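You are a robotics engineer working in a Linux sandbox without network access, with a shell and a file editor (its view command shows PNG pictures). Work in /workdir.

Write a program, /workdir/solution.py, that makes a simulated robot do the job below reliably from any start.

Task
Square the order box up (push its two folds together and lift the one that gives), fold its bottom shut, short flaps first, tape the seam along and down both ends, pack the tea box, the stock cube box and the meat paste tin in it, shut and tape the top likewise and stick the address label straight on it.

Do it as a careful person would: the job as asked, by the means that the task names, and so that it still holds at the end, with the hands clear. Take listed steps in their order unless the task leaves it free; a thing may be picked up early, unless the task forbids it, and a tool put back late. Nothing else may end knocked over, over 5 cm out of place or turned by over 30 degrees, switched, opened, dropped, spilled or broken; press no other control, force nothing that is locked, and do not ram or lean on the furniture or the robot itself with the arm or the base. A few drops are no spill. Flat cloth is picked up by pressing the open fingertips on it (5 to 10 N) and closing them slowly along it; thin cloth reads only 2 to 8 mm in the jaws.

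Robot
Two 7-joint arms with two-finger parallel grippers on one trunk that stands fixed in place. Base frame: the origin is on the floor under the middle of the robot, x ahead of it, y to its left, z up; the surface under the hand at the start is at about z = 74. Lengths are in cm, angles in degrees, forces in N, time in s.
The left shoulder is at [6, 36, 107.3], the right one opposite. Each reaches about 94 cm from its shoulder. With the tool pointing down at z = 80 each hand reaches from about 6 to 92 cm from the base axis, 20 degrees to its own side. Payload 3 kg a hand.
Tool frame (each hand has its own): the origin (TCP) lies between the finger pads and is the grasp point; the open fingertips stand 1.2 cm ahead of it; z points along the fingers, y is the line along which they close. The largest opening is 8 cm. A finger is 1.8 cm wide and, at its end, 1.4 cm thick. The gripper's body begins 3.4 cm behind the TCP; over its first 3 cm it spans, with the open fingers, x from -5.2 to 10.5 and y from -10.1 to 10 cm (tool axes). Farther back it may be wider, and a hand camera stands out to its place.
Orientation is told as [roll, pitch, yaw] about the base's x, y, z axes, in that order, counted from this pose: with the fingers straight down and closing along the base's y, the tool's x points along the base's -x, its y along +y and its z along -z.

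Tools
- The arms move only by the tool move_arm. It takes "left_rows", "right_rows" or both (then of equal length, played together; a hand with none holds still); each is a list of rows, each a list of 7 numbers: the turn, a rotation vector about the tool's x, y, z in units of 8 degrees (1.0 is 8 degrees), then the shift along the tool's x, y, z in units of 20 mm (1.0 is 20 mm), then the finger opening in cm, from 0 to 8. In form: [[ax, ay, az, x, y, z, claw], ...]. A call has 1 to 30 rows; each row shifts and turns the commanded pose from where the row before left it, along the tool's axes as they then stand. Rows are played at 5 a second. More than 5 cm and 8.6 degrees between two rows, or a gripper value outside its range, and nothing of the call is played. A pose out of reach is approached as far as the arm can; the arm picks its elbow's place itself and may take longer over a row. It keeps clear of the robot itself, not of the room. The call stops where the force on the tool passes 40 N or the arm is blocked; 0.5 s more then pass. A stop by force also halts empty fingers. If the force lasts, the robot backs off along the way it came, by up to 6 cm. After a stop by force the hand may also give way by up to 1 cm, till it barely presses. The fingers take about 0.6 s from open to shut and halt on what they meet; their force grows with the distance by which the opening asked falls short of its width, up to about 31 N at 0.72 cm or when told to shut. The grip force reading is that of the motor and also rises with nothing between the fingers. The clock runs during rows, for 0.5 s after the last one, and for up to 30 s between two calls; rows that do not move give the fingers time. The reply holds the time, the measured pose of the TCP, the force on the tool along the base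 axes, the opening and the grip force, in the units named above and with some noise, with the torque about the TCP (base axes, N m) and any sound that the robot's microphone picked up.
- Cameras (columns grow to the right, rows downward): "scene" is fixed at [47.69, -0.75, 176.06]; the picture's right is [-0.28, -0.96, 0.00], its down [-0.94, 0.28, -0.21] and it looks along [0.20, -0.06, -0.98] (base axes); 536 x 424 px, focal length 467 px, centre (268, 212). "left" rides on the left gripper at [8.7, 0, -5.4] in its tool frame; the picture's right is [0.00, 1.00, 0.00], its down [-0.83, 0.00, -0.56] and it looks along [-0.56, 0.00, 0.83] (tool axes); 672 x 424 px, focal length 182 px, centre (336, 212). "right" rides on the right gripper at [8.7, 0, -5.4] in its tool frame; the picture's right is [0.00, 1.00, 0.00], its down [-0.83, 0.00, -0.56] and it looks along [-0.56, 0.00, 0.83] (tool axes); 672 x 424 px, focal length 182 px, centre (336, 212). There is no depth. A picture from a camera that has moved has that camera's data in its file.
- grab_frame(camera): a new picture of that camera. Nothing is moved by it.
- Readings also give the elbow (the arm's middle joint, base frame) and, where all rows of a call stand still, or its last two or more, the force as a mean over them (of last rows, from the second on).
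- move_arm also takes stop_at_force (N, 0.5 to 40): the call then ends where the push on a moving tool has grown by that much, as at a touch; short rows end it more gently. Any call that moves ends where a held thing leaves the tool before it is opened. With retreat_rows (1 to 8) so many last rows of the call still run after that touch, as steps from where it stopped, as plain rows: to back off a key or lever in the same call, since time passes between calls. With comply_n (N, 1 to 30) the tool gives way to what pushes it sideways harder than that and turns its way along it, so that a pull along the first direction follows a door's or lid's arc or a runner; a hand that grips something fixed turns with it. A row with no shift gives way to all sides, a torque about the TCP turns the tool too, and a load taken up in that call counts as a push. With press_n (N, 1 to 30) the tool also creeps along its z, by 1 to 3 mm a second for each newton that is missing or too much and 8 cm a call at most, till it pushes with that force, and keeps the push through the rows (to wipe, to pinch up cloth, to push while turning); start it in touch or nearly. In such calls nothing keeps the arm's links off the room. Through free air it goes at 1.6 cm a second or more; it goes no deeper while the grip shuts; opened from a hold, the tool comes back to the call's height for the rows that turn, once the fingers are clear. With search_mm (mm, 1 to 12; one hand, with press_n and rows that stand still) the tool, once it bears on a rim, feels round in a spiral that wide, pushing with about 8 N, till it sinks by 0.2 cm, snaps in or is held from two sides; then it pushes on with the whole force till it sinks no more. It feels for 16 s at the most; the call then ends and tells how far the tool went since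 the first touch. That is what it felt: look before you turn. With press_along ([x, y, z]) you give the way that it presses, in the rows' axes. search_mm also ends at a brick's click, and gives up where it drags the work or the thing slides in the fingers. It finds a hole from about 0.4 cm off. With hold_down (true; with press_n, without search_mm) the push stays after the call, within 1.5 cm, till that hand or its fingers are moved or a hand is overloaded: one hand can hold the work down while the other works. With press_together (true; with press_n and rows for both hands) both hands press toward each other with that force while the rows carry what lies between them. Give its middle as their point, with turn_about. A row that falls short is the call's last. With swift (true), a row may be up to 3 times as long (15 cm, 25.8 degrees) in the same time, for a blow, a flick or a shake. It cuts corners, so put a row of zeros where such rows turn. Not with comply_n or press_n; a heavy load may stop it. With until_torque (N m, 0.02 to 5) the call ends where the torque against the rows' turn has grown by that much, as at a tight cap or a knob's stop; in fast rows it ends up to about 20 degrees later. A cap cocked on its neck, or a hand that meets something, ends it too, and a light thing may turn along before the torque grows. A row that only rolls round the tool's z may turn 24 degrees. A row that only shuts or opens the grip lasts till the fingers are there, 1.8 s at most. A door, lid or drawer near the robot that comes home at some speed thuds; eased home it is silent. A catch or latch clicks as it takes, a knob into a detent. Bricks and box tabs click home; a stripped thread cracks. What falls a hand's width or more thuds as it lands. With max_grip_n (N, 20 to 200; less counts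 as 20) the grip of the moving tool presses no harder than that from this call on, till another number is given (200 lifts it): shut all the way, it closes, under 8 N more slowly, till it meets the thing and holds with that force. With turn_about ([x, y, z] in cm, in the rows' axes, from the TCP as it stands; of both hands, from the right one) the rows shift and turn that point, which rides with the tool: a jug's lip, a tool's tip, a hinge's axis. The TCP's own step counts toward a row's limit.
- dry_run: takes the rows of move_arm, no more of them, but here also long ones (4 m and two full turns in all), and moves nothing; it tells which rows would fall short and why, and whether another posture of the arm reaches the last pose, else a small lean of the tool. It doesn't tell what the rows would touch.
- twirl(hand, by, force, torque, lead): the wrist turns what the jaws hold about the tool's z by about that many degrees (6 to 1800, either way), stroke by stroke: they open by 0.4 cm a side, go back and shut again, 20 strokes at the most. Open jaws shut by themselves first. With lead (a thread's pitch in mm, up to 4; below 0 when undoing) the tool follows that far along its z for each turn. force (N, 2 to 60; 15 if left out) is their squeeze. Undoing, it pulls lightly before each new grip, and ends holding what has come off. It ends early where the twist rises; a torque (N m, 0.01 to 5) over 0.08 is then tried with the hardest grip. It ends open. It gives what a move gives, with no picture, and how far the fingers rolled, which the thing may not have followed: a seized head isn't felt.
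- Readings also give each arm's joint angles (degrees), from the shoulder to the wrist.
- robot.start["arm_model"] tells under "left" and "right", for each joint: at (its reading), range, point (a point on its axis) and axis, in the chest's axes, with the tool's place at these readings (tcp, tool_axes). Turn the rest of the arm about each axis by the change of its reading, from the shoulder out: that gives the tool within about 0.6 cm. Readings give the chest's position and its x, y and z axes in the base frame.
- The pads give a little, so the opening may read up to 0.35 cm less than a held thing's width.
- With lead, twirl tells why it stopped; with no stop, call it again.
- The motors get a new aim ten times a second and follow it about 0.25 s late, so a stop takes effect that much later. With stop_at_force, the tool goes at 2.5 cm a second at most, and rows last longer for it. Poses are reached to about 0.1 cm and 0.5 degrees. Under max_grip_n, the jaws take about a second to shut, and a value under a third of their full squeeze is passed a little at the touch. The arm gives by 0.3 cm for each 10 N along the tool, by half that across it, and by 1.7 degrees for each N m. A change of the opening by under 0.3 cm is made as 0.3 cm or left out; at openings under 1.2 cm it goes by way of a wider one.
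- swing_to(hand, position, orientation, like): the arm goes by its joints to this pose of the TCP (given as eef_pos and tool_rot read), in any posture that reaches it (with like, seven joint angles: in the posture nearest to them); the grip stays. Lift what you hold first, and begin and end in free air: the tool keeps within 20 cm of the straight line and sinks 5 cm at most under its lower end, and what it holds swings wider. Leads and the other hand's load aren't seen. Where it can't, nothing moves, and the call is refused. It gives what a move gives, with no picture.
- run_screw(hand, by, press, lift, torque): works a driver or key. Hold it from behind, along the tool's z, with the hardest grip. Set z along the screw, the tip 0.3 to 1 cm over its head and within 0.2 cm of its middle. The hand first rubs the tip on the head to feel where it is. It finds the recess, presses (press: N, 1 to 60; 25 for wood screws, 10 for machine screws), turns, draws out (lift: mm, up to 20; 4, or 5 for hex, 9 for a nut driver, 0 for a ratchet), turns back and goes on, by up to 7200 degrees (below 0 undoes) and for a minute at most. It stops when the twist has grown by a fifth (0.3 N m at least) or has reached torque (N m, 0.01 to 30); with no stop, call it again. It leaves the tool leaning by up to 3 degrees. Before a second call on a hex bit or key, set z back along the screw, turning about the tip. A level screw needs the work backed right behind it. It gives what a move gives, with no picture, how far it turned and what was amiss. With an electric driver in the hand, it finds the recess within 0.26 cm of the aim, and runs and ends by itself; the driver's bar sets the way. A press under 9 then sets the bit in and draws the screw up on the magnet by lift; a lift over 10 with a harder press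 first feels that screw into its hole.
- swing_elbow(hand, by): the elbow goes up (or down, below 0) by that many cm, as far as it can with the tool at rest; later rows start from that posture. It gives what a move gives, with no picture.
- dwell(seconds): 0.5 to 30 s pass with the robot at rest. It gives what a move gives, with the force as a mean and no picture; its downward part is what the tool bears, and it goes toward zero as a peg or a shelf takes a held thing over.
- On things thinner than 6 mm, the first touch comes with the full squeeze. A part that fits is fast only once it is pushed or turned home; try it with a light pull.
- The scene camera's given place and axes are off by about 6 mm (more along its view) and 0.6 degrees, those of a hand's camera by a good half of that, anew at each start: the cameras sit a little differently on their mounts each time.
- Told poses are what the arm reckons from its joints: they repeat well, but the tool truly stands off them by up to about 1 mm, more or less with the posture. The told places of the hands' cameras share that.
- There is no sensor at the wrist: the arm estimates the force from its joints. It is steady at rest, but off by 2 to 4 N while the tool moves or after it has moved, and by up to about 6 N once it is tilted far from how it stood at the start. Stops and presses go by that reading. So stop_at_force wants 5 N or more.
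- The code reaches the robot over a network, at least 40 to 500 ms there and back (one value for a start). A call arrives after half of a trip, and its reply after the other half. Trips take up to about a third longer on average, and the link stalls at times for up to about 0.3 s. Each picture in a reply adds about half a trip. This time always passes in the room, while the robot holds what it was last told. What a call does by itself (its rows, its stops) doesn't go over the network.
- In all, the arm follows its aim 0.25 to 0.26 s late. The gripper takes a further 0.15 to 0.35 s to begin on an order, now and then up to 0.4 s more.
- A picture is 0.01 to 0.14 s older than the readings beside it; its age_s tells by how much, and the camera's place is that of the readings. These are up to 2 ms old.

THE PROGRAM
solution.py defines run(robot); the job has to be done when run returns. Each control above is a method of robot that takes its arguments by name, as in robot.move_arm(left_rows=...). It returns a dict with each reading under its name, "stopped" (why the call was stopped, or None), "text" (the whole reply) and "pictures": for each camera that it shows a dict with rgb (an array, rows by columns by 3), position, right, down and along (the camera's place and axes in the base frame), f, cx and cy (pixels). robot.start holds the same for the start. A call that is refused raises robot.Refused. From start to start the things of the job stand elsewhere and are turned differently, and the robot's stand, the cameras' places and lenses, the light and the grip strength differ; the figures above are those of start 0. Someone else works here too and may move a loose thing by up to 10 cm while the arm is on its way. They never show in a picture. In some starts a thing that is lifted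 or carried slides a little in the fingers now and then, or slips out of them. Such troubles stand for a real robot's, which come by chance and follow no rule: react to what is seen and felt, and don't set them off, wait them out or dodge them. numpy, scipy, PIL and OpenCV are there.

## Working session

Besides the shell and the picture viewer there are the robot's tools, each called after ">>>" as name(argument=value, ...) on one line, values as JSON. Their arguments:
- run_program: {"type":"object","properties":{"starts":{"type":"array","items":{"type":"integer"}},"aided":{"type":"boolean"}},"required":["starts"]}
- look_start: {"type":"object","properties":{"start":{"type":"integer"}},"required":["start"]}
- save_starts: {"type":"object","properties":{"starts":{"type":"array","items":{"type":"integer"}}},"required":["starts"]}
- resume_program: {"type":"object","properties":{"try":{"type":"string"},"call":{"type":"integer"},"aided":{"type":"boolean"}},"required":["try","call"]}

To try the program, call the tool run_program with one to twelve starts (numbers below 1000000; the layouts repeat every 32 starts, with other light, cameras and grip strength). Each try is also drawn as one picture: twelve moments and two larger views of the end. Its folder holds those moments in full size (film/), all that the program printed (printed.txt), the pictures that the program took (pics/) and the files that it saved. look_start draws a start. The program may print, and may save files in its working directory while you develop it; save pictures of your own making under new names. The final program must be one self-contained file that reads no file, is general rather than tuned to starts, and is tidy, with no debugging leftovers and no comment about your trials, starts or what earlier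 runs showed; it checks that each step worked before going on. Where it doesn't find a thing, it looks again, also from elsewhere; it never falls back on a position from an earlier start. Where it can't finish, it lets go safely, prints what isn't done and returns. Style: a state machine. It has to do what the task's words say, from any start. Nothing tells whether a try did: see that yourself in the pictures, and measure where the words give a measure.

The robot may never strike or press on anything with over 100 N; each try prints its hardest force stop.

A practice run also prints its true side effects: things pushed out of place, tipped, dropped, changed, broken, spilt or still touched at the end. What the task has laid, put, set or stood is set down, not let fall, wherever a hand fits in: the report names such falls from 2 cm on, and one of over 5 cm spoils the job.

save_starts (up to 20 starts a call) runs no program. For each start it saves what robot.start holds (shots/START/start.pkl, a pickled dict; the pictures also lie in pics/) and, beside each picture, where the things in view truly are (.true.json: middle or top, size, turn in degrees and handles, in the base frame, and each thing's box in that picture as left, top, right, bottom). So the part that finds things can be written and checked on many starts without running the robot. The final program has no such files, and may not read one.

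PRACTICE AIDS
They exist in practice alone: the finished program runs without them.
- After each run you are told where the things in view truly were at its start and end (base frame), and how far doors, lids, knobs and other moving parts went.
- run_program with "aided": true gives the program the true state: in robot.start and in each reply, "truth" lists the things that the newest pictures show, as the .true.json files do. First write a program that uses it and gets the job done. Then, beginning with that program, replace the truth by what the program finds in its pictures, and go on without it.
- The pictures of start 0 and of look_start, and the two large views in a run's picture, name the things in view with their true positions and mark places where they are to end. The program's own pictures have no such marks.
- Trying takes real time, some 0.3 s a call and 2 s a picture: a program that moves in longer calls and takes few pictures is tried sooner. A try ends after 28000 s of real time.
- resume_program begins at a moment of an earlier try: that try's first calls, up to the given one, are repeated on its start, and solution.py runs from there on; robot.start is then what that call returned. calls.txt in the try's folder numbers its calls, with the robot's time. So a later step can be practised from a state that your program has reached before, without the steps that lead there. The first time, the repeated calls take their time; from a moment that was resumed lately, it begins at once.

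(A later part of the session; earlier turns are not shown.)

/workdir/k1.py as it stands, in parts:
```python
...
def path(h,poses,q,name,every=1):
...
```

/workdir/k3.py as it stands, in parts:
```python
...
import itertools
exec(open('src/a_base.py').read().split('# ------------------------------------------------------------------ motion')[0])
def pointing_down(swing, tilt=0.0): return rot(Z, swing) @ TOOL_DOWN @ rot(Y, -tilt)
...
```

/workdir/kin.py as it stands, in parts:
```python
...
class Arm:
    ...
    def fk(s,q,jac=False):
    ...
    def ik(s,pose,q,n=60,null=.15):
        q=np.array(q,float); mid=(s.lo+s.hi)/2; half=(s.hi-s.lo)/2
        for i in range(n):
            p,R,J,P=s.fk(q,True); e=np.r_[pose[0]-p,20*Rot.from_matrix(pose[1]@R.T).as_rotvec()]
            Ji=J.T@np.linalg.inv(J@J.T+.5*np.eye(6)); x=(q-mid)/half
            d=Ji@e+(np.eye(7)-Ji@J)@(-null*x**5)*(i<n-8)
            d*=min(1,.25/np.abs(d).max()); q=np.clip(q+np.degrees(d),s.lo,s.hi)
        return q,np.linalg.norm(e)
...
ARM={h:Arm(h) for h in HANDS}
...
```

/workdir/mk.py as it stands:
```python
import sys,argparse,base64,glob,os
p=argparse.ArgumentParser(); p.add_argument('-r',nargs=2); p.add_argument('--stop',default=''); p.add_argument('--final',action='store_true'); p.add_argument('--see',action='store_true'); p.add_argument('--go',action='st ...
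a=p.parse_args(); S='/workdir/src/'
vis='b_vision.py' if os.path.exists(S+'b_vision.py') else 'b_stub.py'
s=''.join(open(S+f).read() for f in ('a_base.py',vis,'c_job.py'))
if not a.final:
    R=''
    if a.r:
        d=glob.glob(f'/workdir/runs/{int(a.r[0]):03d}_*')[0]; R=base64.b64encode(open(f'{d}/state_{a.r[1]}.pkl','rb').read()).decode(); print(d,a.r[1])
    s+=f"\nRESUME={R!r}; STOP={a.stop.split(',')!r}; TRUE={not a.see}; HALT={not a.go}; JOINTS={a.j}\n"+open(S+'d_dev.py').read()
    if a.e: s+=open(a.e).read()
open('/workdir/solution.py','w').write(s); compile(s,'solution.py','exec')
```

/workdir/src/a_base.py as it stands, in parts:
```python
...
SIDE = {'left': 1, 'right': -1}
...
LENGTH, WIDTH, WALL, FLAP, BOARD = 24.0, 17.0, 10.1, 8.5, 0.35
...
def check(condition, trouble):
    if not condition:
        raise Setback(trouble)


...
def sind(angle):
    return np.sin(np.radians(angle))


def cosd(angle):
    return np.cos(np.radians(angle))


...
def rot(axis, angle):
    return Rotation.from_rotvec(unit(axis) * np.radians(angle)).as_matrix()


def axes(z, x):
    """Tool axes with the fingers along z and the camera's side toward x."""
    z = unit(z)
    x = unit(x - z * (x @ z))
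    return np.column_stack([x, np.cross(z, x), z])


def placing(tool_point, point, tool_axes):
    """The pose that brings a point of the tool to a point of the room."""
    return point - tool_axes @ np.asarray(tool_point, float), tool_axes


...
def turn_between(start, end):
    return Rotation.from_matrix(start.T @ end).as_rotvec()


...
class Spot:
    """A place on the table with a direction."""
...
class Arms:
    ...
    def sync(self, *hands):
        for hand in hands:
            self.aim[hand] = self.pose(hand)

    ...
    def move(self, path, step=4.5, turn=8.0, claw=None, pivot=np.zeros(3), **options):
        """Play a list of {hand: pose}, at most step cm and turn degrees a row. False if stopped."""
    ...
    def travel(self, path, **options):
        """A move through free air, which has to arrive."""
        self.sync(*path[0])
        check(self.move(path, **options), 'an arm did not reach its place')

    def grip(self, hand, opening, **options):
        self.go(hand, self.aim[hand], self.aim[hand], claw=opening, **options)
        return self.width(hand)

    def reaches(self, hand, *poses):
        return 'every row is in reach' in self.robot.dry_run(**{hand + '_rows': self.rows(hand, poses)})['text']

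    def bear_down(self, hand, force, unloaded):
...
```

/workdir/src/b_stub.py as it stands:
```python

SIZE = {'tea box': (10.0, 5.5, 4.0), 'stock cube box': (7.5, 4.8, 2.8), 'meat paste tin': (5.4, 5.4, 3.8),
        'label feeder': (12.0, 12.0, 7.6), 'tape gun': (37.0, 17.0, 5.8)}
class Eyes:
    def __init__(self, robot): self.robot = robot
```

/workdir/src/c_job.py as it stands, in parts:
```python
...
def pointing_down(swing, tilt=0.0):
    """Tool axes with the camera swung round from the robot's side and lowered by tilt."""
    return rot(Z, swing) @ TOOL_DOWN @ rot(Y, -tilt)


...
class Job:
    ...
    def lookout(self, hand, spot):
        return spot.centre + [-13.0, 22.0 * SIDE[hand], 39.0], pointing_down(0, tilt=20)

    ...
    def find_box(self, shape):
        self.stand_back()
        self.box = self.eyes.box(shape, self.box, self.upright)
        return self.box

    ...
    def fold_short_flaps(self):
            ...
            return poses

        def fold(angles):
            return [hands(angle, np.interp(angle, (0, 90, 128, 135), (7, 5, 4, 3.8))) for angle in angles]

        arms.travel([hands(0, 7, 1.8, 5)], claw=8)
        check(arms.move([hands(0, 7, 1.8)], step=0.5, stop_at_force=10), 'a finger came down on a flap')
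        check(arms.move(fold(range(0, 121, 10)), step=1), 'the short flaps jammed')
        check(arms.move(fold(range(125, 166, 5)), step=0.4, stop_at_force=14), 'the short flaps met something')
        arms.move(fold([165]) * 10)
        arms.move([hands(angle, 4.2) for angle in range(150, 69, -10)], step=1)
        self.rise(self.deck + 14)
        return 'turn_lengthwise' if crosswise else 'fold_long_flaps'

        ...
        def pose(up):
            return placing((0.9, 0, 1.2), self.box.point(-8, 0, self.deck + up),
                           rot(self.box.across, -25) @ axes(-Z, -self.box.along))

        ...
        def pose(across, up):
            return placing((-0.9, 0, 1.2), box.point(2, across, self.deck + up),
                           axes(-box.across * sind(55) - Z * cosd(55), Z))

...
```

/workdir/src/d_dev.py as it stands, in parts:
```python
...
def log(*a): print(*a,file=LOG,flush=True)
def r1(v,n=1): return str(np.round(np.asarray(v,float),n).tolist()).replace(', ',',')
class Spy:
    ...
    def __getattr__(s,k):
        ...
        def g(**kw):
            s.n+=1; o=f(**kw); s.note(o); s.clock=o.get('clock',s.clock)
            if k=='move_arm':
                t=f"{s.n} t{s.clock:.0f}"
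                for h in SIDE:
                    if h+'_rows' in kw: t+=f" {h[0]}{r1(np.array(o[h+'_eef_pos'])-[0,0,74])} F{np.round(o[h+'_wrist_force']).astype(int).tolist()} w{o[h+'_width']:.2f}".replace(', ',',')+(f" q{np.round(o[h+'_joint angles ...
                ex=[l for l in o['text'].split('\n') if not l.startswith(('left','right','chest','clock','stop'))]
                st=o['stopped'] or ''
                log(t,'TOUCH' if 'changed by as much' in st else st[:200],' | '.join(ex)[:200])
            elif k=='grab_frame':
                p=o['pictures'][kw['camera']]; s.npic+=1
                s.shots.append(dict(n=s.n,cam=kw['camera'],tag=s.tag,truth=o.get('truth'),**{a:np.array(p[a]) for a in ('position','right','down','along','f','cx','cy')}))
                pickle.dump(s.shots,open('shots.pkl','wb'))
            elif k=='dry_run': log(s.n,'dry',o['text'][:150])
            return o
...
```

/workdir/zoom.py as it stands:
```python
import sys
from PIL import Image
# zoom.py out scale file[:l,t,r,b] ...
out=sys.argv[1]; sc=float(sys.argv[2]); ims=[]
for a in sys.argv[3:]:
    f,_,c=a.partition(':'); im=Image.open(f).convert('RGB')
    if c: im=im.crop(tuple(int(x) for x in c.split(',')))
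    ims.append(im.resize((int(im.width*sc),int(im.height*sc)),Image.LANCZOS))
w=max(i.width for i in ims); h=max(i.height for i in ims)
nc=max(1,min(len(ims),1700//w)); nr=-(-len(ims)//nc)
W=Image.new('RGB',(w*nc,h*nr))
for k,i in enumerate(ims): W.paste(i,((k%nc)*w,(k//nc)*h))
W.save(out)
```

>>> resume_program(try="runs/051_start2", call=121, aided=true)

```text
start 2: the program ran to its end; ended at 487 s after 103 calls; force stops 0; side effects: none; picture: runs/054_start2/film.png
truly, at the start (base frame, cm): order box middle [66.0, 3.9, 74.2], turned -78.0 degrees; tea box middle [62.3, 26.2, 76.0], turned -25.0 degrees; order box inside top [61.6, 3.0, 82.8], turned -78.0 degrees; stock cube box middle [71.2, -34.9, 75.4], turned -179.0 degrees; meat paste tin middle [55.9, -30.9, 75.9], turned -151.0 degrees; address label middle [80.3, 27.4, 81.5], turned -104.0 degrees; order box left wall middle [65.3, 7.3, 74.9], turned to 2.0 degrees (shut 90.0, open 0.0); order box left bottom flap middle [56.5, 5.5, 74.9], turned to 0.0 degrees (shut 90.0, open 0.0); order box left top flap middle [74.1, 9.1, 74.9], turned to 0.0 degrees (shut 90.0, open 0.0); order box back bottom flap middle [60.2, -14.7, 75.2], turned to 0.0 degrees (shut 90.0, open 0.0); order box right bottom flap middle [61.3, -18.0, 74.5], turned to -0.0 degrees (shut 90.0, open 0.0); label feeder middle [82.8, 26.7, 77.7], turned -104.0 degrees; order box back wall middle [69.4, -12.8, 75.2], turned to 178.0 degrees (shut 90.0, open 0.0); order box front bottom flap middle [56.8, 2.0, 74.2], turned to 0.0 degrees (shut 90.0, open 0.0); order box right wall middle [70.1, -16.2, 74.5], turned to 2.0 degrees (shut 90.0, open 0.0); order box front top flap middle [75.2, 5.7, 74.2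], turned to 0.0 degrees (shut 90.0, open 0.0)
truly, at the end (base frame, cm): order box middle [59.9, -18.0, 79.2], turned 168.0 degrees; tea box middle [62.7, -13.0, 76.6], turned -103.0 degrees; address label middle [80.3, 27.4, 81.5], turned -104.0 degrees; order box back top flap middle [63.2, -1.0, 88.6], turned to 0.4 degrees (shut 90.0, open 0.0); order box front top flap middle [60.1, -17.1, 88.5], turned to 12.6 degrees (shut 90.0, open 0.0); order box right top flap middle [53.8, -7.8, 84.4], turned to 83.0 degrees (shut 90.0, open 0.0); order box left top flap middle [69.2, -11.2, 84.0], turned to 88.3 degrees (shut 90.0, open 0.0); order box back wall middle [63.2, -1.0, 79.2], turned to 91.2 degrees (shut 90.0, open 0.0); order box left wall middle [73.4, -12.0, 79.2], turned to 88.8 degrees (shut 90.0, open 0.0); order box right wall middle [49.6, -6.9, 79.2], turned to 88.8 degrees (shut 90.0, open 0.0); order box left bottom flap middle [69.2, -11.2, 74.5], turned to 89.8 degrees (shut 90.0, open 0.0); order box leaflet middle [96.0, -4.7, 87.3], turned -92.0 degrees; label feeder middle [82.8, 26.7, 77.7], turned -104.0 degrees
truly, parts that move: order box left wall turns from 90 (shut) to 0 (open) degrees: 2 at the start, 2 to 88.8 on the way, 88.8 at the end; order box left bottom flap turns from 90 (shut) to 0 (open) degrees: 0 at the start, 0 to 89.9 on the way, 89.8 at the end; order box left top flap turns from 90 (shut) to 0 (open) degrees: 0 at the start, -0.3 to 154.9 on the way, 88.3 at the end; order box back bottom flap turns from 90 (shut) to 0 (open) degrees: 0 at the start, 0 to 90.2 on the way, 90.1 at the end; order box right bottom flap turns from 90 (shut) to 0 (open) degrees: -0 at the start, -0 to 89.9 on the way, 89.8 at the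 end; order box back wall turns from 90 (shut) to 0 (open) degrees: 178 at the start, 91.2 to 178 on the way, 91.2 at the end; order box front bottom flap turns from 90 (shut) to 0 (open) degrees: 0 at the start, 0 to 90.2 on the way, 90.1 at the end; order box right wall turns from 90 (shut) to 0 (open) degrees: 2 at the start, 2 to 88.8 on the way, 88.8 at the end
fold_long_flaps: the long flaps jammed on the short ones
fold_long_flaps: the long flaps jammed on the short ones
fold_long_flaps: the long flaps jammed on the short ones
fold_long_flaps: the long flaps jammed on the short ones
Not done: fold the top shut, tape the top, stick the label on
```

```bash
cd /workdir && cat runs/054_start2/log.txt | cut -c1-200 | awk '/== turn_length/{f=1} f||/THING|SETB|==|left the/'
```

```text
== pack call 121 t280
   THING stock cube box [69.1, -33.3, 75.4] -179.0 0
   THING stock cube box [69.1, -33.3, 75.4] -179.0 0
   THING stock cube box [60.3, -7.3, 98.4] -74.0 20
   THING stock cube box [58.9, -7.6, 76.1] -72.0 8
== pack call 138 t314
   THING meat paste tin [55.9, -30.9, 75.9] -151.0 0
   THING meat paste tin [55.9, -30.9, 75.9] -151.0 0
   THING meat paste tin [61.7, -1.3, 97.9] -74.0 0
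   THING meat paste tin [62.2, -1.3, 76.5] -75.0 5
== pack call 155 t349
   THING tea box [62.3, 26.2, 76.0] -25.0 0
   THING tea box [62.3, 26.2, 76.0] -25.0 0
   THING tea box [64.1, -9.2, 97.2] -74.0 0
   THING tea box [65.1, -9.6, 76.6] -74.0 5
== turn_lengthwise call 176 t390
177 t393 l[48.9,15.5,39.0] F[0,0,0] w8.00 r[49.0,-28.5,39.0] F[1,-3,1] w7.96  
   BOX open [62.3,-6.8,16.0] bbf90 fbf90 lbf90 lw88 rbf90 ([65.0, -15.0, 79.2], -164.0, 90)
180 t396 r[64.8,-15.2,25.0] F[1,-2,1] w4.95  
181 t398 r[64.9,-15.2,16.9] F[0,-2,3] w4.95  
182 t401 r[64.8,-15.1,16.9] F[0,-2,3] w0.35  
183 t404 r[60.4,-14.9,17.0] F[4,-2,2] w0.35  
184 t406 r[60.4,-14.9,17.0] F[4,-2,2] w4.06  
185 t407 r[60.3,-15.0,24.9] F[2,-1,-1] w4.06  
186 t408 r[63.4,-15.2,28.8] F[0,-2,1] w4.06  
== fold_short_flaps call 186 t408
187 t410 l[49.0,15.7,39.0] F[2,0,1] w8.00 r[49.1,-28.4,39.0] F[2,0,2] w8.00  
   BOX open [62.0,-6.4,-12.0] bbf90 fbf90 lbf90 lw88 rbf90 ([60.5, -14.9, 79.2], 168.0, 90)
190 t414 l[44.0,-2.5,24.9] F[1,0,2] w8.00 r[80.3,-9.8,24.6] F[1,-2,2] w8.00  
191 t417 l[44.1,-2.5,20.0] F[2,-1,1] w8.00 r[80.2,-9.8,19.4] F[2,-1,2] w8.00  
192 t423 l[51.4,-3.9,10.3] F[5,-1,4] w8.00 r[73.1,-8.1,9.5] F[-2,-2,5] w8.00  
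193 t426 l[49.0,-3.5,8.3] F[7,-3,2] w8.00 r[75.4,-8.5,7.5] F[-3,0,3] w8.00  
194 t428 l[49.0,-3.5,8.3] F[7,-3,2] w8.00 r[75.4,-8.5,7.5] F[-3,0,3] w8.00  
195 t431 l[49.5,-3.4,13.6] F[0,0,-1] w8.00 r[74.8,-8.6,12.9] F[0,0,0] w8.00  
196 t433 l[49.5,-3.4,24.7] F[1,-1,1] w8.00 r[74.9,-8.7,24.6] F[0,-2,2] w8.00  
== fold_long_flaps call 196 t433
197 t437 l[49.1,15.7,39.0] F[1,0,0] w8.00 r[49.0,-28.2,39.0] F[4,0,1] w8.00  
   BOX short flaps shut [62.0,-6.4,-12.0] bbf90 fbf90 lbf90 ltf89 lw88 rbf90 rtf83 ([60.5, -14.9, 79.2], 168.0, 90)
200 t440 l[64.7,6.5,25.1] F[1,0,1] w4.99 r[59.2,-19.3,25.0] F[1,0,1] w4.99  
201 t443 l[64.5,5.0,17.1] F[1,-1,0] w4.99 r[59.5,-17.9,17.2] F[2,-1,3] w4.99  
202 t446 l[64.0,1.8,16.1] F[2,3,1] w4.99 r[60.3,-14.4,16.0] F[0,-8,4] w4.99 TOUCH 
SETBACK the long flaps jammed on the short ones
203 t447 l[63.9,1.6,27.9] F[1,0,-1] w4.99 r[60.3,-14.1,28.1] F[3,-2,0] w4.99  
== fold_long_flaps call 203 t447
204 t451 l[49.0,15.5,39.0] F[0,1,0] w8.00 r[49.0,-28.4,39.0] F[3,-2,1] w8.00  
   BOX short flaps shut [61.9,-7.2,-12.1] bbf90 fbf90 ftf12 lbf90 ltf88 lw89 rbf90 rtf83 ([60.2, -15.7, 79.2], 168.0, 90)
207 t455 l[64.7,5.8,25.1] F[2,-1,0] w4.99 r[59.0,-20.0,25.1] F[2,0,0] w4.99  
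208 t457 l[64.3,4.4,17.1] F[1,0,-1] w4.99 r[59.3,-18.5,17.1] F[2,1,1] w4.99  
209 t460 l[63.9,1.2,16.1] F[3,5,1] w4.99 r[60.2,-15.0,16.2] F[-1,-6,4] w4.99 TOUCH 
SETBACK the long flaps jammed on the short ones
210 t462 l[63.8,1.0,28.0] F[2,-1,1] w4.99 r[60.2,-14.7,27.9] F[2,0,0] w4.99  
== fold_long_flaps call 210 t462
211 t465 l[48.9,14.8,39.0] F[1,0,1] w8.00 r[48.8,-29.1,39.1] F[2,-2,2] w8.00  
   BOX short flaps shut [61.8,-7.8,-12.0] bbf90 fbf90 ftf13 lbf90 ltf88 lw89 rbf90 rtf83 ([60.1, -16.4, 79.2], 168.0, 90)
214 t468 l[64.6,5.1,25.1] F[0,0,0] w4.99 r[59.1,-20.7,25.0] F[2,0,1] w4.99  
215 t470 l[64.2,3.7,17.0] F[1,0,1] w4.99 r[59.4,-19.2,17.0] F[2,0,3] w4.99  
216 t473 l[63.7,0.4,16.2] F[3,5,1] w4.99 r[60.2,-15.9,16.1] F[1,-7,0] w4.99 TOUCH 
SETBACK the long flaps jammed on the short ones
217 t474 l[63.8,0.3,27.9] F[1,-1,-1] w4.99 r[60.2,-15.7,28.1] F[1,1,0] w4.99  
== fold_long_flaps call 217 t474
218 t478 l[48.7,14.2,38.9] F[1,1,0] w8.00 r[48.8,-29.9,38.9] F[1,-2,0] w8.00  
   BOX short flaps shut [61.7,-8.6,-12.1] bbf90 fbf90 ftf13 lbf90 ltf88 lw89 rbf90 rtf83 ([60.0, -17.2, 79.2], 168.0, 90)
221 t481 l[64.4,4.2,25.2] F[0,0,1] w4.99 r[59.0,-21.6,25.1] F[2,-1,3] w5.03  
222 t483 l[64.1,2.7,17.1] F[0,-1,1] w4.99 r[59.3,-20.1,17.1] F[2,1,1] w5.03  
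223 t485 l[63.6,-0.4,16.1] F[0,4,1] w4.99 r[60.3,-16.6,16.3] F[-1,-5,3] w5.03 TOUCH 
SETBACK the long flaps jammed on the short ones
224 t487 l[63.5,-0.5,28.1] F[0,0,1] w4.99 r[60.1,-16.5,28.0] F[2,-1,2] w5.03  
END bbf90 fbf90 ftf13 lbf90 ltf88 lw89 rbf90 rtf83 ([59.9, -18.0, 79.2], 168.0, 90)
```

```bash
cd /workdir && cat > k6.py <<'EOF'
from k3 import *
box=Spot(62,-6.4,-12); hinge=10.64-.62; crosswise=False
def hands(angle, radius, gap=0.0, up=0.0):
    poses = {}
    for hand, side in SIDE.items():
        out = -side * box.along
        aside = -box.across if crosswise else side * box.across
        tool_axes = rot(np.cross(Z, out), np.interp(angle, (0, 50), (-15, 0))) @ axes(-Z, aside * cosd(28) + out * sind(28))
        inner = -np.sign(tool_axes[:, 1] @ out)
        tip = (np.interp(angle, (70, 100), (0, 0.9)), inner * np.interp(angle, (70, 100), (5.4, 4.0)), 1.2)
        flap, face = Z * cosd(angle) - out * sind(angle), out * cosd(angle) + Z * sind(angle)
        point = box.point(up=hinge + up) + LENGTH / 2 * out + 2 * aside + radius * flap + (BOARD + gap) * face
        poses[hand] = placing(tip, point, tool_axes)
    return poses
for a in ((0,7,1.8,5),(0,7,1.8),(120,4.2),(165,3.8)):
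    for h,P in hands(*a).items():
        q,e=ARM[h].ik(P,[0,20,0,120,0,40,0],80)
        print(a,h,(P[0]-[0,0,74]).round(1),q.round(),round(e,2),((ARM[h].fk(q,True)[3][[3,5]])-[0,0,74]).round().tolist())
EOF
python k6.py; grep -h "BOX short" runs/03[2-8]*/log.txt | head; grep -h -A9 "== fold_short" runs/038*/log.txt | cut -c1-160
```

```text
(0, 7, 1.8, 5) left [43.8 -3.1 24.4] [ 19.  13.  26. 115.   3.  66. -30.] 0.0 [[18.0, 28.0, 62.0], [43.0, 2.0, 46.0]]
(0, 7, 1.8, 5) right [80.2 -9.7 24.4] [ 10.  43.  16.  72. -24.  55. -73.] 0.0 [[33.0, -29.0, 51.0], [68.0, -13.0, 43.0]]
(0, 7, 1.8) left [43.8 -3.1 19.4] [ 19.  18.  26. 117.   1.  60. -30.] 0.0 [[21.0, 27.0, 61.0], [43.0, 2.0, 41.0]]
(0, 7, 1.8) right [80.2 -9.7 19.4] [ 10.  46.  16.  74. -25.  50. -72.] 0.0 [[34.0, -29.0, 49.0], [68.0, -14.0, 38.0]]
(120, 4.2) left [50.8 -4.7  9.4] [ 23.  31.  19. 115. -17.  37. -21.] 0.0 [[26.0, 24.0, 56.0], [46.0, 2.0, 30.0]]
(120, 4.2) right [73.2 -8.1  9.4] [  8.  50.  19.  81. -18.  52. -74.] 0.0 [[35.0, -29.0, 48.0], [66.0, -13.0, 30.0]]
(165, 3.8) left [48.4 -4.2  7.6] [ 24.  31.  19. 119. -18.  33. -19.] 0.0 [[26.0, 24.0, 56.0], [43.0, 3.0, 28.0]]
(165, 3.8) right [75.6 -8.6  7.6] [  9.  56.  17.  73. -18.  54. -76.] 0.0 [[36.0, -29.0, 45.0], [68.0, -13.0, 28.0]]
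   BOX short flaps shut [63.0,-10.1,-83.1] lw25 ([62.0, -2.4, 74.2], -83.0, 0)
   BOX short flaps shut [63.2,-4.4,-77.9] lw30 ([61.6, 2.8, 74.2], -78.0, 0)
   BOX short flaps shut [62.4,-6.6,-93.8] lbf100 lw88 rbf101 ([53.7, -5.7, 87.6], -94.0, 90)
   BOX short flaps shut [61.8,-6.5,-12.3] lbf96 lw88 rbf96 ([59.6, -15.0, 87.6], -12.0, 90)
== fold_short_flaps call 27 t65
28 t70 l[49.0,15.7,39.0] F[1,0,0] w8.00 r[48.9,-28.3,39.0] F[1,-2,1] w8.00  
   BOX open [62.3,-6.4,-91.9] lw91 ([53.6, -6.2, 87.6], -92.0, 90)
31 t72 l[63.4,12.1,32.8] F[1,0,1] w8.00 r[62.2,-24.9,32.7] F[1,0,1] w8.00  
32 t76 l[63.4,12.2,27.7] F[1,0,2] w8.00 r[62.2,-25.0,27.7] F[0,-1,2] w8.00  
33 t81 l[63.2,4.7,17.9] F[0,-5,4] w8.00 r[62.6,-17.6,17.8] F[0,3,3] w8.00  
34 t83 l[63.3,7.2,16.0] F[0,-6,0] w8.00 r[62.5,-20.0,15.8] F[2,6,1] w8.00  
35 t86 l[63.4,7.2,16.0] F[0,-5,0] w8.00 r[62.5,-20.1,15.8] F[2,6,1] w8.00  
36 t88 l[63.2,6.7,21.2] F[0,-1,0] w8.00 r[62.4,-19.5,21.2] F[0,2,0] w8.00  
37 t90 l[63.3,6.7,32.9] F[0,0,-1] w8.00 r[62.3,-19.5,32.8] F[2,0,2] w8.00  
```

```bash
cd /workdir && python - <<'EOF'
p='src/a_base.py'; s=open(p).read()
s=s.replace('''        self.sync(*path[0])
        check(self.move(path, **options), 'an arm did not reach its place')
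''','''        self.sync(*path[0])
        check(self.move(path, **options), 'an arm did not reach its place')
        if any(self.lags(hand) for hand in path[0]):
            self.sync(*path[0])
            self.move(path[-1:])

    def lags(self, hand):
        (position, tool_axes), aim = self.pose(hand), self.aim[hand]
        return np.linalg.norm(position - aim[0]) > 0.25 or np.linalg.norm(turn_between(tool_axes, aim[1])) > 0.015
''')
open(p,'w').write(s)
p='src/c_job.py'; s=open(p).read()
s=s.replace("fold(range(125, 166, 5))","fold(range(125, 171, 5))").replace("fold([165]) * 10","fold([170]) * 10")
open(p,'w').write(s)
p='src/d_dev.py'; s=open(p).read()
s=s.replace('''w{o[h+'_width']:.2f}"''','''w{o[h+'_width']:.2f}{r1(o[h+'_tool_rot']) if JOINTS else ''}"''')
open(p,'w').write(s)
EOF
python mk.py -r 54 186 --stop label -j
```

```text
/workdir/runs/054_start2 186
```

>>> resume_program(try="runs/054_start2", call=186, aided=true)

```text
start 2: the program ran to its end; ended at 551 s after 64 calls; force stops 0; side effects: none; picture: runs/055_start2/film.png
truly, at the start (base frame, cm): order box middle [66.0, 3.9, 74.2], turned -78.0 degrees; tea box middle [62.3, 26.2, 76.0], turned -25.0 degrees; order box inside top [61.6, 3.0, 82.8], turned -78.0 degrees; stock cube box middle [71.2, -34.9, 75.4], turned -179.0 degrees; meat paste tin middle [55.9, -30.9, 75.9], turned -151.0 degrees; address label middle [80.3, 27.4, 81.5], turned -104.0 degrees; order box left wall middle [65.3, 7.3, 74.9], turned to 2.0 degrees (shut 90.0, open 0.0); order box left bottom flap middle [56.5, 5.5, 74.9], turned to 0.0 degrees (shut 90.0, open 0.0); order box left top flap middle [74.1, 9.1, 74.9], turned to 0.0 degrees (shut 90.0, open 0.0); order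 box back bottom flap middle [60.2, -14.7, 75.2], turned to 0.0 degrees (shut 90.0, open 0.0); order box right bottom flap middle [61.3, -18.0, 74.5], turned to -0.0 degrees (shut 90.0, open 0.0); label feeder middle [82.8, 26.7, 77.7], turned -104.0 degrees; order box back wall middle [69.4, -12.8, 75.2], turned to 178.0 degrees (shut 90.0, open 0.0); order box front bottom flap middle [56.8, 2.0, 74.2], turned to 0.0 degrees (shut 90.0, open 0.0); order box right wall middle [70.1, -16.2, 74.5], turned to 2.0 degrees (shut 90.0, open 0.0); order box front top flap middle [75.2, 5.7, 74.2], turned to 0.0 degrees (shut 90.0, open 0.0)
truly, at the end (base frame, cm): order box middle [61.6, -15.1, 79.2], turned 169.0 degrees; tea box middle [64.1, -10.3, 76.6], turned -101.0 degrees; address label middle [80.3, 27.4, 81.5], turned -104.0 degrees; order box back top flap middle [63.4, -2.2, 84.3], turned to 90.3 degrees (shut 90.0, open 0.0); order box left top flap middle [70.6, -8.1, 83.9], turned to 90.8 degrees (shut 90.0, open 0.0); order box back wall middle [64.2, 2.1, 79.2], turned to 92.2 degrees (shut 90.0, open 0.0); order box front top flap middle [62.4, -10.8, 84.3], turned to 90.2 degrees (shut 90.0, open 0.0); order box right top flap middle [55.2, -4.9, 83.8], turned to 91.7 degrees (shut 90.0, open 0.0); order box left wall middle [74.8, -8.8, 79.2], turned to 87.8 degrees (shut 90.0, open 0.0); red tape gun middle [70.5, -52.5, 76.9], turned 16.0 degrees; order box right wall middle [50.9, -4.2, 79.2], turned to 87.8 degrees (shut 90.0, open 0.0); order box left bottom flap middle [70.6, -8.1, 74.5], turned to 89.7 degrees (shut 90.0, open 0.0); order box front bottom flap middle [62.4, -10.8, 74.2], turned to 90.0 degrees (shut 90.0, open 0.0); order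 box leaflet middle [96.0, -4.7, 87.3], turned -92.0 degrees; label feeder middle [82.8, 26.7, 77.7], turned -104.0 degrees; chalk box middle [59.5, -91.0, 75.2], turned 10.0 degrees
truly, parts that move: order box left wall turns from 90 (shut) to 0 (open) degrees: 2 at the start, 2 to 87.8 on the way, 87.8 at the end; order box left bottom flap turns from 90 (shut) to 0 (open) degrees: 0 at the start, 0 to 89.9 on the way, 89.7 at the end; order box left top flap turns from 90 (shut) to 0 (open) degrees: 0 at the start, -0.3 to 158.9 on the way, 90.8 at the end; order box back bottom flap turns from 90 (shut) to 0 (open) degrees: 0 at the start, 0 to 90.2 on the way, 90.1 at the end; order box right bottom flap turns from 90 (shut) to 0 (open) degrees: -0 at the start, -0 to 89.9 on the way, 89.8 at the end; order box back wall turns from 90 (shut) to 0 (open) degrees: 178 at the start, 92.2 to 178 on the way, 92.2 at the end; order box front bottom flap turns from 90 (shut) to 0 (open) degrees: 0 at the start, 0 to 90.2 on the way, 90 at the end; order box right wall turns from 90 (shut) to 0 (open) degrees: 2 at the start, 2 to 87.8 on the way, 87.8 at the end
```

```bash
cd /workdir && cat runs/055_start2/log.txt | cut -c1-200 | awk '/== fold_long/{f=1} {if(f) gsub(/\[[-0-9.,]*\] q\[[-0-9,]*\]/,""); print}'
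```

```text
== fold_short_flaps call 186 t408
187 t410 l[49.0,15.7,39.0] F[2,0,1] w8.00[-0.2,-19.8,0.0] q[12,-24,15,140,-3,46,28] r[49.1,-28.4,39.0] F[2,0,2] w8.00[0.1,-20.0,0.0] q[16,-32,-5,147,-9,46,17]  
   BOX open [62.0,-6.4,-12.0] bbf90 fbf90 lbf90 lw88 rbf90 ([60.5, -14.9, 79.2], 168.0, 90)
190 t415 l[44.1,-2.4,25.0] F[1,0,1] w8.00[-12.4,6.6,-72.3] q[27,11,16,116,5,66,-30] r[80.3,-9.8,24.3] F[1,-3,2] w8.00[-13.3,6.9,105.1] q[22,42,-2,72,-9,53,-80]  
191 t417 l[43.9,-3.0,24.5] F[2,0,2] w8.00[-13.0,6.8,-74.4] q[28,12,17,115,5,66,-32] r[80.2,-9.8,24.4] F[1,-3,2] w8.00[-13.3,6.9,105.1] q[18,42,4,73,-14,53,-78]  
192 t419 l[43.9,-3.1,19.5] F[2,0,1] w8.00[-13.0,6.8,-74.4] q[28,16,17,117,4,60,-32] r[80.2,-9.7,19.4] F[1,-1,2] w8.00[-13.3,6.9,105.1] q[18,45,4,75,-14,48,-77]  
193 t425 l[51.0,-4.6,9.8] F[5,-2,3] w8.00[0.6,-0.2,-73.8] q[31,30,11,115,-10,35,-25] r[73.0,-8.0,9.5] F[-3,-2,5] w8.00[0.4,-0.1,105.7] q[-11,62,49,78,-49,62,-60]  
194 t428 l[48.3,-4.0,7.6] F[6,-3,0] w8.00[0.4,-0.2,-73.9] q[32,29,11,120,-11,31,-23] r[75.7,-8.6,7.5] F[-5,-1,3] w8.00[0.2,-0.2,105.6] q[-8,67,47,70,-48,63,-64]  
195 t431 l[48.2,-4.0,7.6] F[5,-3,0] w8.00[0.4,-0.2,-73.9] q[32,29,11,120,-11,31,-23] r[75.7,-8.6,7.4] F[-5,0,2] w8.00[0.2,-0.2,105.6] q[-8,67,47,70,-48,63,-64]  
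196 t433 l[49.2,-4.0,13.0] F[0,0,-1] w8.00[0.2,0.0,-73.7] q[30,24,12,119,-8,38,-25] r[74.8,-8.6,13.0] F[0,-3,0] w8.00[0.0,-0.1,105.7] q[-10,60,49,74,-46,65,-63]  
197 t435 l[49.2,-4.1,24.6] F[1,0,0] w8.00[0.1,0.0,-73.6] q[29,12,15,116,-4,52,-28] r[74.8,-8.6,24.6] F[0,-1,2] w8.00[-0.1,0.0,105.7] q[-12,53,54,71,-42,76,-65]  
== fold_long_flaps call 197 t435
198 t438 l[49.1,15.7,38.9] F[1,0,0] w8.00 r[49.1,-28.4,39.0] F[2,-2,0] w8.00  
   BOX short flaps shut [62.0,-6.4,-12.1] bbf90 fbf90 lbf90 ltf91 lw88 rbf90 rtf92 ([60.5, -14.9, 79.2], 168.0, 90)
201 t442 l[64.8,6.5,25.2] F[0,0,0] w4.99 r[59.2,-19.1,25.1] F[2,-1,3] w4.99  
202 t443 l[64.5,5.0,17.1] F[2,-1,0] w4.99 r[59.5,-17.7,17.0] F[2,-1,2] w4.99  
203 t447 l[63.4,-0.8,14.3] F[2,2,7] w4.99 r[60.8,-12.0,14.0] F[2,-5,9] w4.99  
204 t448 l[63.1,-1.9,12.1] F[0,4,8] w4.99 r[61.1,-10.8,11.9] F[3,-2,9] w4.99  
205 t451 l[63.8,1.7,16.3] F[0,-1,0] w4.99 r[60.1,-14.4,16.3] F[2,0,-1] w4.99  
206 t453 l[64.4,4.4,27.3] F[0,-1,0] w4.99 r[59.6,-17.1,27.3] F[1,-1,2] w4.99  
== tape call 206 t453
207 t456 l[49.0,15.7,39.0] F[2,-2,0] w8.00 r[49.0,-28.3,39.0] F[3,-1,0] w8.00  
   BOX long flaps ajar [62.0,-6.4,-12.0] bbf90 btf44 fbf90 ftf44 lbf90 ltf91 lw88 rbf90 rtf92 ([60.6, -14.9, 79.2], 168.0, 90)
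210 t459 l[54.4,-4.7,22.3] F[1,0,0] w8.00  
211 t462 l[54.4,-4.9,12.7] F[0,0,13] w7.88  
212 t463 l[54.4,-4.9,12.4] F[0,0,13] w7.88  
213 t464 l[54.4,-4.9,12.2] F[0,1,13] w7.84  
214 t464 l[54.4,-4.9,12.0] F[-1,1,15] w7.84  
215 t465 l[54.4,-4.9,11.9] F[-2,1,18] w7.84  
216 t467 r[61.8,-55.2,25.0] F[1,1,2] w8.00  
   THING tape gun [70.2, -52.8, 76.9] 15.0 0
218 t469 r[67.5,-55.4,8.8] F[0,-1,0] w4.99  
219 t472 r[67.4,-55.4,2.8] F[1,-2,1] w4.99  
220 t474 r[67.4,-55.4,2.8] F[0,-2,3] w2.18  
221 t476 r[67.4,-55.4,20.8] F[1,0,-4] w2.18  
222 t483 r[75.1,-26.2,26.4] F[5,2,-3] w2.18  
223 t485 r[80.5,-10.3,22.0] F[4,0,-4] w2.18  
224 t486 r[80.4,-10.2,21.8] F[5,0,-3] w2.18  
225 t490 r[77.8,-9.8,27.3] F[11,1,-3] w2.22  heard: rip, snap, rip, rip
226 t492 r[74.0,-8.9,29.8] F[8,2,-2] w2.18  
227 t494 r[74.0,-8.9,29.5] F[7,2,1] w2.18 TOUCH heard: rip
228 t498 r[65.2,-7.0,29.2] F[8,1,6] w2.18  heard: rip, rip
229 t500 l[59.4,18.5,19.9] F[0,-1,0] w8.00  
230 t505 l[65.9,1.2,13.2] F[0,-1,0] w5.97  
231 t507 l[65.8,1.3,11.9] F[1,-1,2] w5.97  
232 t508 l[65.9,1.3,11.9] F[1,0,11] w5.97  
233 t508 l[66.0,1.3,11.9] F[1,0,15] w5.97  
234 t509 l[66.0,1.3,11.9] F[1,0,17] w5.97  
235 t510 l[66.0,1.2,11.9] F[1,0,19] w5.97  
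236 t515 r[49.6,-3.7,29.3] F[6,0,4] w2.18  heard: rip, rip, rip, rip
237 t518 r[34.2,-0.5,18.4] F[7,-1,5] w2.18  
238 t521 r[32.5,-0.2,16.7] F[6,2,-1] w2.18  
239 t523 r[33.1,-0.2,16.7] F[-2,4,-2] w2.18  heard: rip
240 t526 r[33.5,-0.2,11.4] F[-2,2,-1] w2.22  heard: rip, snap, rip
241 t528 r[39.6,-1.6,19.0] F[3,2,-3] w2.22  
242 t529 r[40.8,-1.8,19.8] F[2,3,-1] w2.22  heard: snap
243 t531 r[36.0,-0.9,19.8] F[6,0,-1] w2.22  
244 t534 r[39.6,-26.2,28.4] F[6,4,-2] w2.22  
245 t541 r[67.0,-53.3,21.5] F[0,0,-3] w2.18  
246 t543 r[67.6,-55.1,5.8] F[2,0,-2] w2.18  
247 t546 r[67.6,-55.2,2.9] F[2,-1,0] w2.18 TOUCH 
248 t548 r[67.6,-55.2,2.9] F[2,-1,2] w4.99  
249 t549 r[67.6,-55.1,23.9] F[1,-1,1] w4.99  
250 t551 l[66.0,1.2,22.5] F[0,-1,1] w5.97  
== label call 250 t551
END bbf90 btf90 fbf90 ftf90 lbf90 ltf91 lw88 rbf90 rtf92 ([61.6, -15.1, 79.2], 169.0, 90)
```

View /workdir/runs/055_start2/film.png

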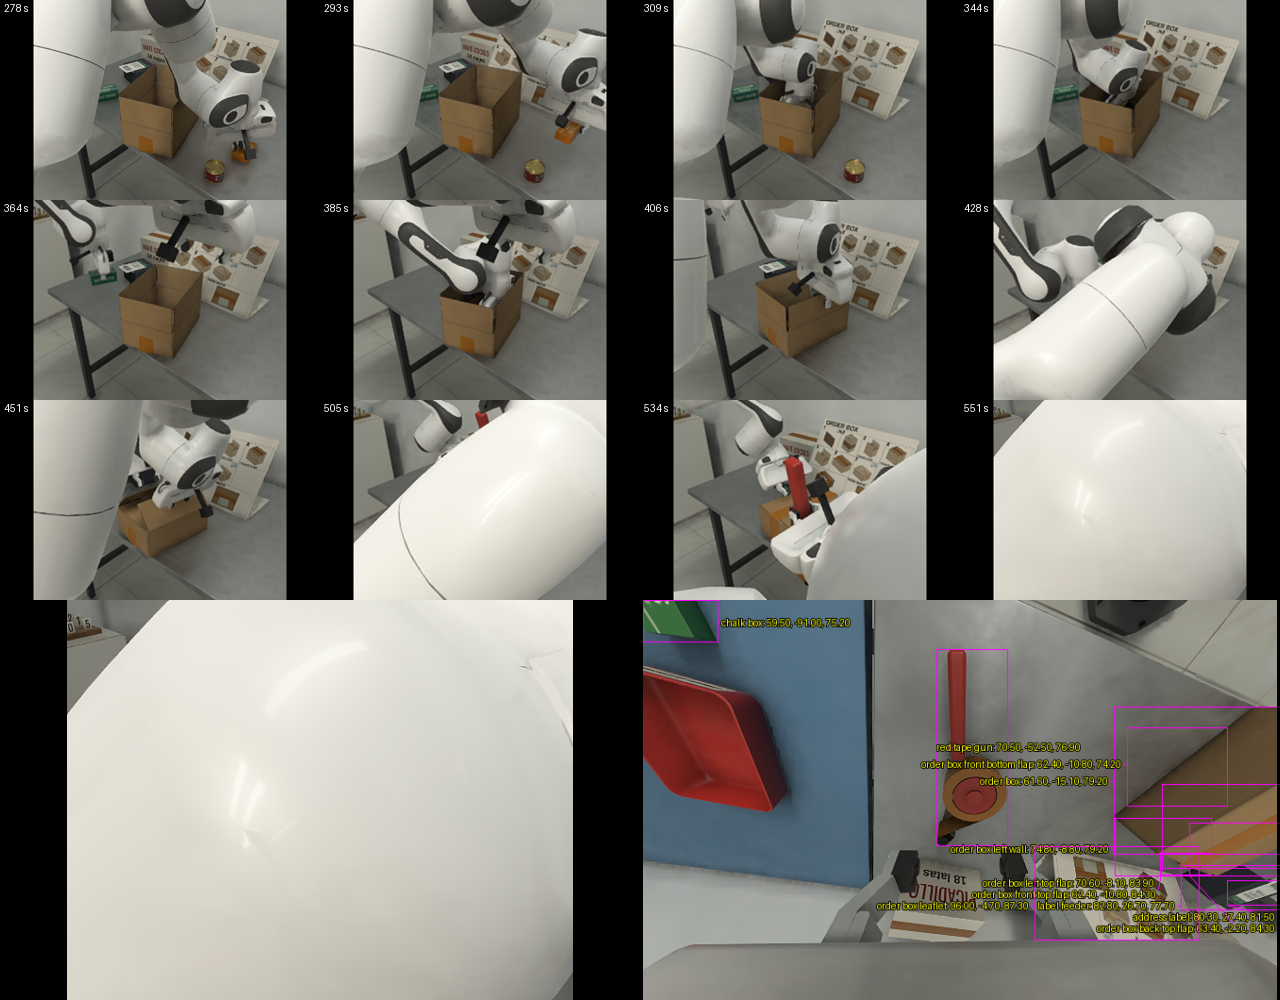

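```bash
cd /workdir && grep -h "heard" runs/046*/log.txt | cut -c1-140
```

```text
74 t164 r[77.5,-10.2,35.6] F[9,1,-3] w2.22  heard: rip, rip
75 t167 r[73.8,-9.3,38.1] F[8,2,-4] w2.18  heard: rip
77 t172 r[65.0,-7.3,37.4] F[7,2,7] w2.18  heard: rip
84 t190 r[49.4,-3.8,37.4] F[7,1,7] w2.18  heard: rip, rip, rip, rip
85 t193 r[34.2,-0.5,26.3] F[4,2,6] w2.18  heard: rip
87 t197 r[33.2,-0.2,24.6] F[-1,4,-2] w2.18  heard: rip
88 t200 r[33.6,-0.4,19.6] F[-1,4,-1] w2.18  heard: rip
90 t204 r[40.8,-2.1,28.1] F[1,1,-2] w2.22  heard: snap
110 t253 l[64.6,5.3,7.8] F[0,-1,0] w8.00 r[59.4,-18.0,7.8] F[3,2,2] w8.00  heard: thud
```

```bash
cd /workdir && cat > e.py <<'EOF'
def experiment(job,spy):
    a=job.arms; box=job.find_box('shut')
    a.travel([{'right':(box.point(10,0,25),pointing_down(box.yaw+90))},{'right':(box.point(18,0,14),pointing_down(box.yaw+180,10))}])
    spy.grab_frame(camera='right')
    a.travel([{'right':(box.point(10,0,25),pointing_down(box.yaw+90))},{'right':(box.point(-18,0,25),pointing_down(box.yaw))},{'right':(box.point(-18,0,12),pointing_down(box.yaw,15))}])
    spy.grab_frame(camera='right')
    t=spy.truth['address label']; log(t); log(spy.truth['label feeder'])
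    L=Spot(*t['centre'][:2],t['yaw']+90)
    a.travel([{'right':job.lookout('right',box),'left':(L.point(-6,0,16),pointing_down(L.yaw))}])
    spy.grab_frame(camera='left')
    a.travel([{'left':(L.point(-10,0,9),pointing_down(L.yaw,25))}])
    spy.grab_frame(camera='left')
    a.travel([{'left':(L.point(-6,0,18),pointing_down(L.yaw))},{'left':(L.point(-5,10,9),pointing_down(L.yaw-90,20))}])
    spy.grab_frame(camera='left')
EOF
python mk.py -r 55 250 -e e.py
```

```text
/workdir/runs/055_start2 250
```

>>> resume_program(try="runs/055_start2", call=250, aided=true)

```text
start 2: the program ran to its end; ended at 560 s after 4 calls; force stops 0; side effects: none; picture: runs/056_start2/film.png
truly, at the start (base frame, cm): order box middle [66.0, 3.9, 74.2], turned -78.0 degrees; tea box middle [62.3, 26.2, 76.0], turned -25.0 degrees; order box inside top [61.6, 3.0, 82.8], turned -78.0 degrees; stock cube box middle [71.2, -34.9, 75.4], turned -179.0 degrees; meat paste tin middle [55.9, -30.9, 75.9], turned -151.0 degrees; address label middle [80.3, 27.4, 81.5], turned -104.0 degrees; order box left wall middle [65.3, 7.3, 74.9], turned to 2.0 degrees (shut 90.0, open 0.0); order box left bottom flap middle [56.5, 5.5, 74.9], turned to 0.0 degrees (shut 90.0, open 0.0); order box left top flap middle [74.1, 9.1, 74.9], turned to 0.0 degrees (shut 90.0, open 0.0); order box back bottom flap middle [60.2, -14.7, 75.2], turned to 0.0 degrees (shut 90.0, open 0.0); order box right bottom flap middle [61.3, -18.0, 74.5], turned to -0.0 degrees (shut 90.0, open 0.0); label feeder middle [82.8, 26.7, 77.7], turned -104.0 degrees; order box back wall middle [69.4, -12.8, 75.2], turned to 178.0 degrees (shut 90.0, open 0.0); order box front bottom flap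 middle [56.8, 2.0, 74.2], turned to 0.0 degrees (shut 90.0, open 0.0); order box right wall middle [70.1, -16.2, 74.5], turned to 2.0 degrees (shut 90.0, open 0.0); order box front top flap middle [75.2, 5.7, 74.2], turned to 0.0 degrees (shut 90.0, open 0.0)
truly, at the end (base frame, cm): order box middle [61.6, -15.1, 79.2], turned 169.0 degrees; address label middle [80.3, 27.4, 81.5], turned -104.0 degrees; order box left top flap middle [70.6, -8.1, 83.9], turned to 90.8 degrees (shut 90.0, open 0.0); order box left wall middle [74.8, -8.8, 79.2], turned to 87.8 degrees (shut 90.0, open 0.0); order box front top flap middle [62.4, -10.8, 84.3], turned to 90.2 degrees (shut 90.0, open 0.0); order box leaflet middle [96.0, -4.7, 87.3], turned -92.0 degrees; order box back top flap middle [63.4, -2.2, 84.3], turned to 90.3 degrees (shut 90.0, open 0.0); order box back wall middle [64.2, 2.1, 79.2], turned to 92.2 degrees (shut 90.0, open 0.0); order box right top flap middle [55.2, -4.9, 83.8], turned to 91.7 degrees (shut 90.0, open 0.0); order box right wall middle [50.9, -4.2, 79.2], turned to 87.8 degrees (shut 90.0, open 0.0); label feeder middle [82.8, 26.7, 77.7], turned -104.0 degrees; red tape gun middle [70.5, -52.5, 76.9], turned 16.0 degrees
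truly, parts that move: order box left wall turns from 90 (shut) to 0 (open) degrees: 2 at the start, 2 to 87.8 on the way, 87.8 at the end; order box left bottom flap turns from 90 (shut) to 0 (open) degrees: 0 at the start, 0 to 89.9 on the way, 89.7 at the end; order box left top flap turns from 90 (shut) to 0 (open) degrees: 0 at the start, -0.3 to 158.9 on the way, 90.8 at the end; order box back bottom flap turns from 90 (shut) to 0 (open) degrees: 0 at the start, 0 to 90.2 on the way, 90 at the end; order box right bottom flap turns from 90 (shut) to 0 (open) degrees: -0 at the start, -0 to 89.9 on the way, 89.7 at the end; order box back wall turns from 90 (shut) to 0 (open) degrees: 178 at the start, 92.2 to 178 on the way, 92.2 at the end; order box front bottom flap turns from 90 (shut) to 0 (open) degrees: 0 at the start, 0 to 90.1 on the way, 90 at the end; order box right wall turns from 90 (shut) to 0 (open) degrees: 2 at the start, 2 to 87.8 on the way, 87.8 at the end
Traceback (most recent call last):
  File "solution.py", line 908, in run
    if 'experiment' in globals(): experiment(job,spy)
                                  ~~~~~~~~~~^^^^^^^^^
  File "solution.py", line 915, in experiment
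    a.travel([{'right':(box.point(10,0,25),pointing_down(box.yaw+90))},{'right':(box.point(18,0,14),pointing_down(box.yaw+180,10))}])
    ~~~~~~~~^^^^^^^^^^^^^^^^^^^^^^^^^^^^^^^^^^^^^^^^^^^^^^^^^^^^^^^^^^^^^^^^^^^^^^^^^^^^^^^^^^^^^^^^^^^^^^^^^^^^^^^^^^^^^^^^^^^^^^^^^
  File "solution.py", line 211, in travel
    check(self.move(path, **options), 'an arm did not reach its place')
    ~~~~~^^^^^^^^^^^^^^^^^^^^^^^^^^^^^^^^^^^^^^^^^^^^^^^^^^^^^^^^^^^^^^
  File "solution.py", line 39, in check
    raise Setback(trouble)
<run_path>.Setback: an arm did not reach its place
```

```bash
cd /workdir && cat runs/056_start2/log.txt | cut -c1-300; python zoom.py v/a.png 1.25 $(ls runs/056_start2/pics/*.png | tail -6)
```

```text
251 t555 l[49.0,15.6,39.1] F[1,0,0] w7.96 r[49.2,-28.4,39.0] F[4,-3,0] w8.00  
   BOX shut [62.8,-6.5,-10.9] bbf90 btf90 fbf90 ftf90 lbf90 ltf91 lw88 rbf90 rtf92 ([61.6, -15.1, 79.2], 169.0, 90)
254 t560 r[79.4,-9.4,15.6] F[2,0,1] w8.00  
END bbf90 btf90 fbf90 ftf90 lbf90 ltf91 lw88 rbf90 rtf92 ([61.6, -15.1, 79.2], 169.0, 90)
```

View /workdir/v/a.png

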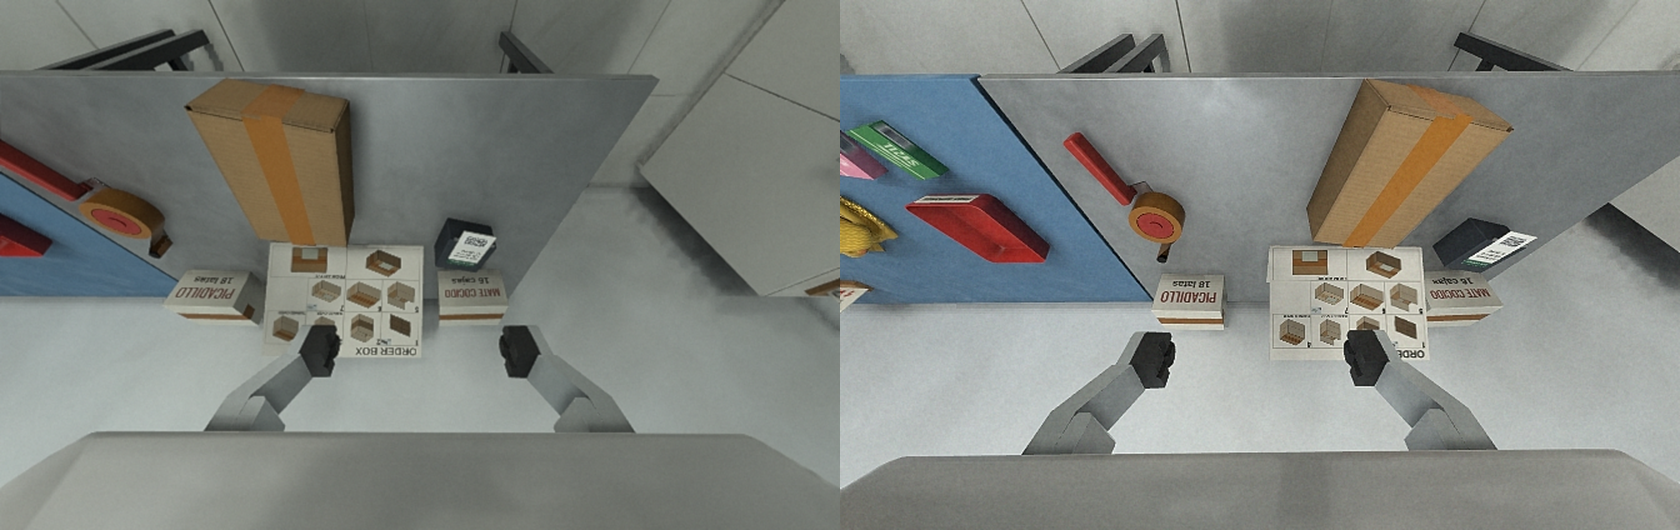

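```bash
cd /workdir && sed -i 's/a.travel(/T(/g; s/box.point(18,0,14),pointing_down(box.yaw+180,10)/box.point(16,0,14),pointing_down(box.yaw+180,-5)/' e.py && sed -i 's/^    a=job.arms; box=job.find_box(.shut.)/&\n    def T(p): a.sync(*p[0]); a.move(p)/' e.py && python mk.py -r 55 250 -e e.py
```

```text
/workdir/runs/055_start2 250
```

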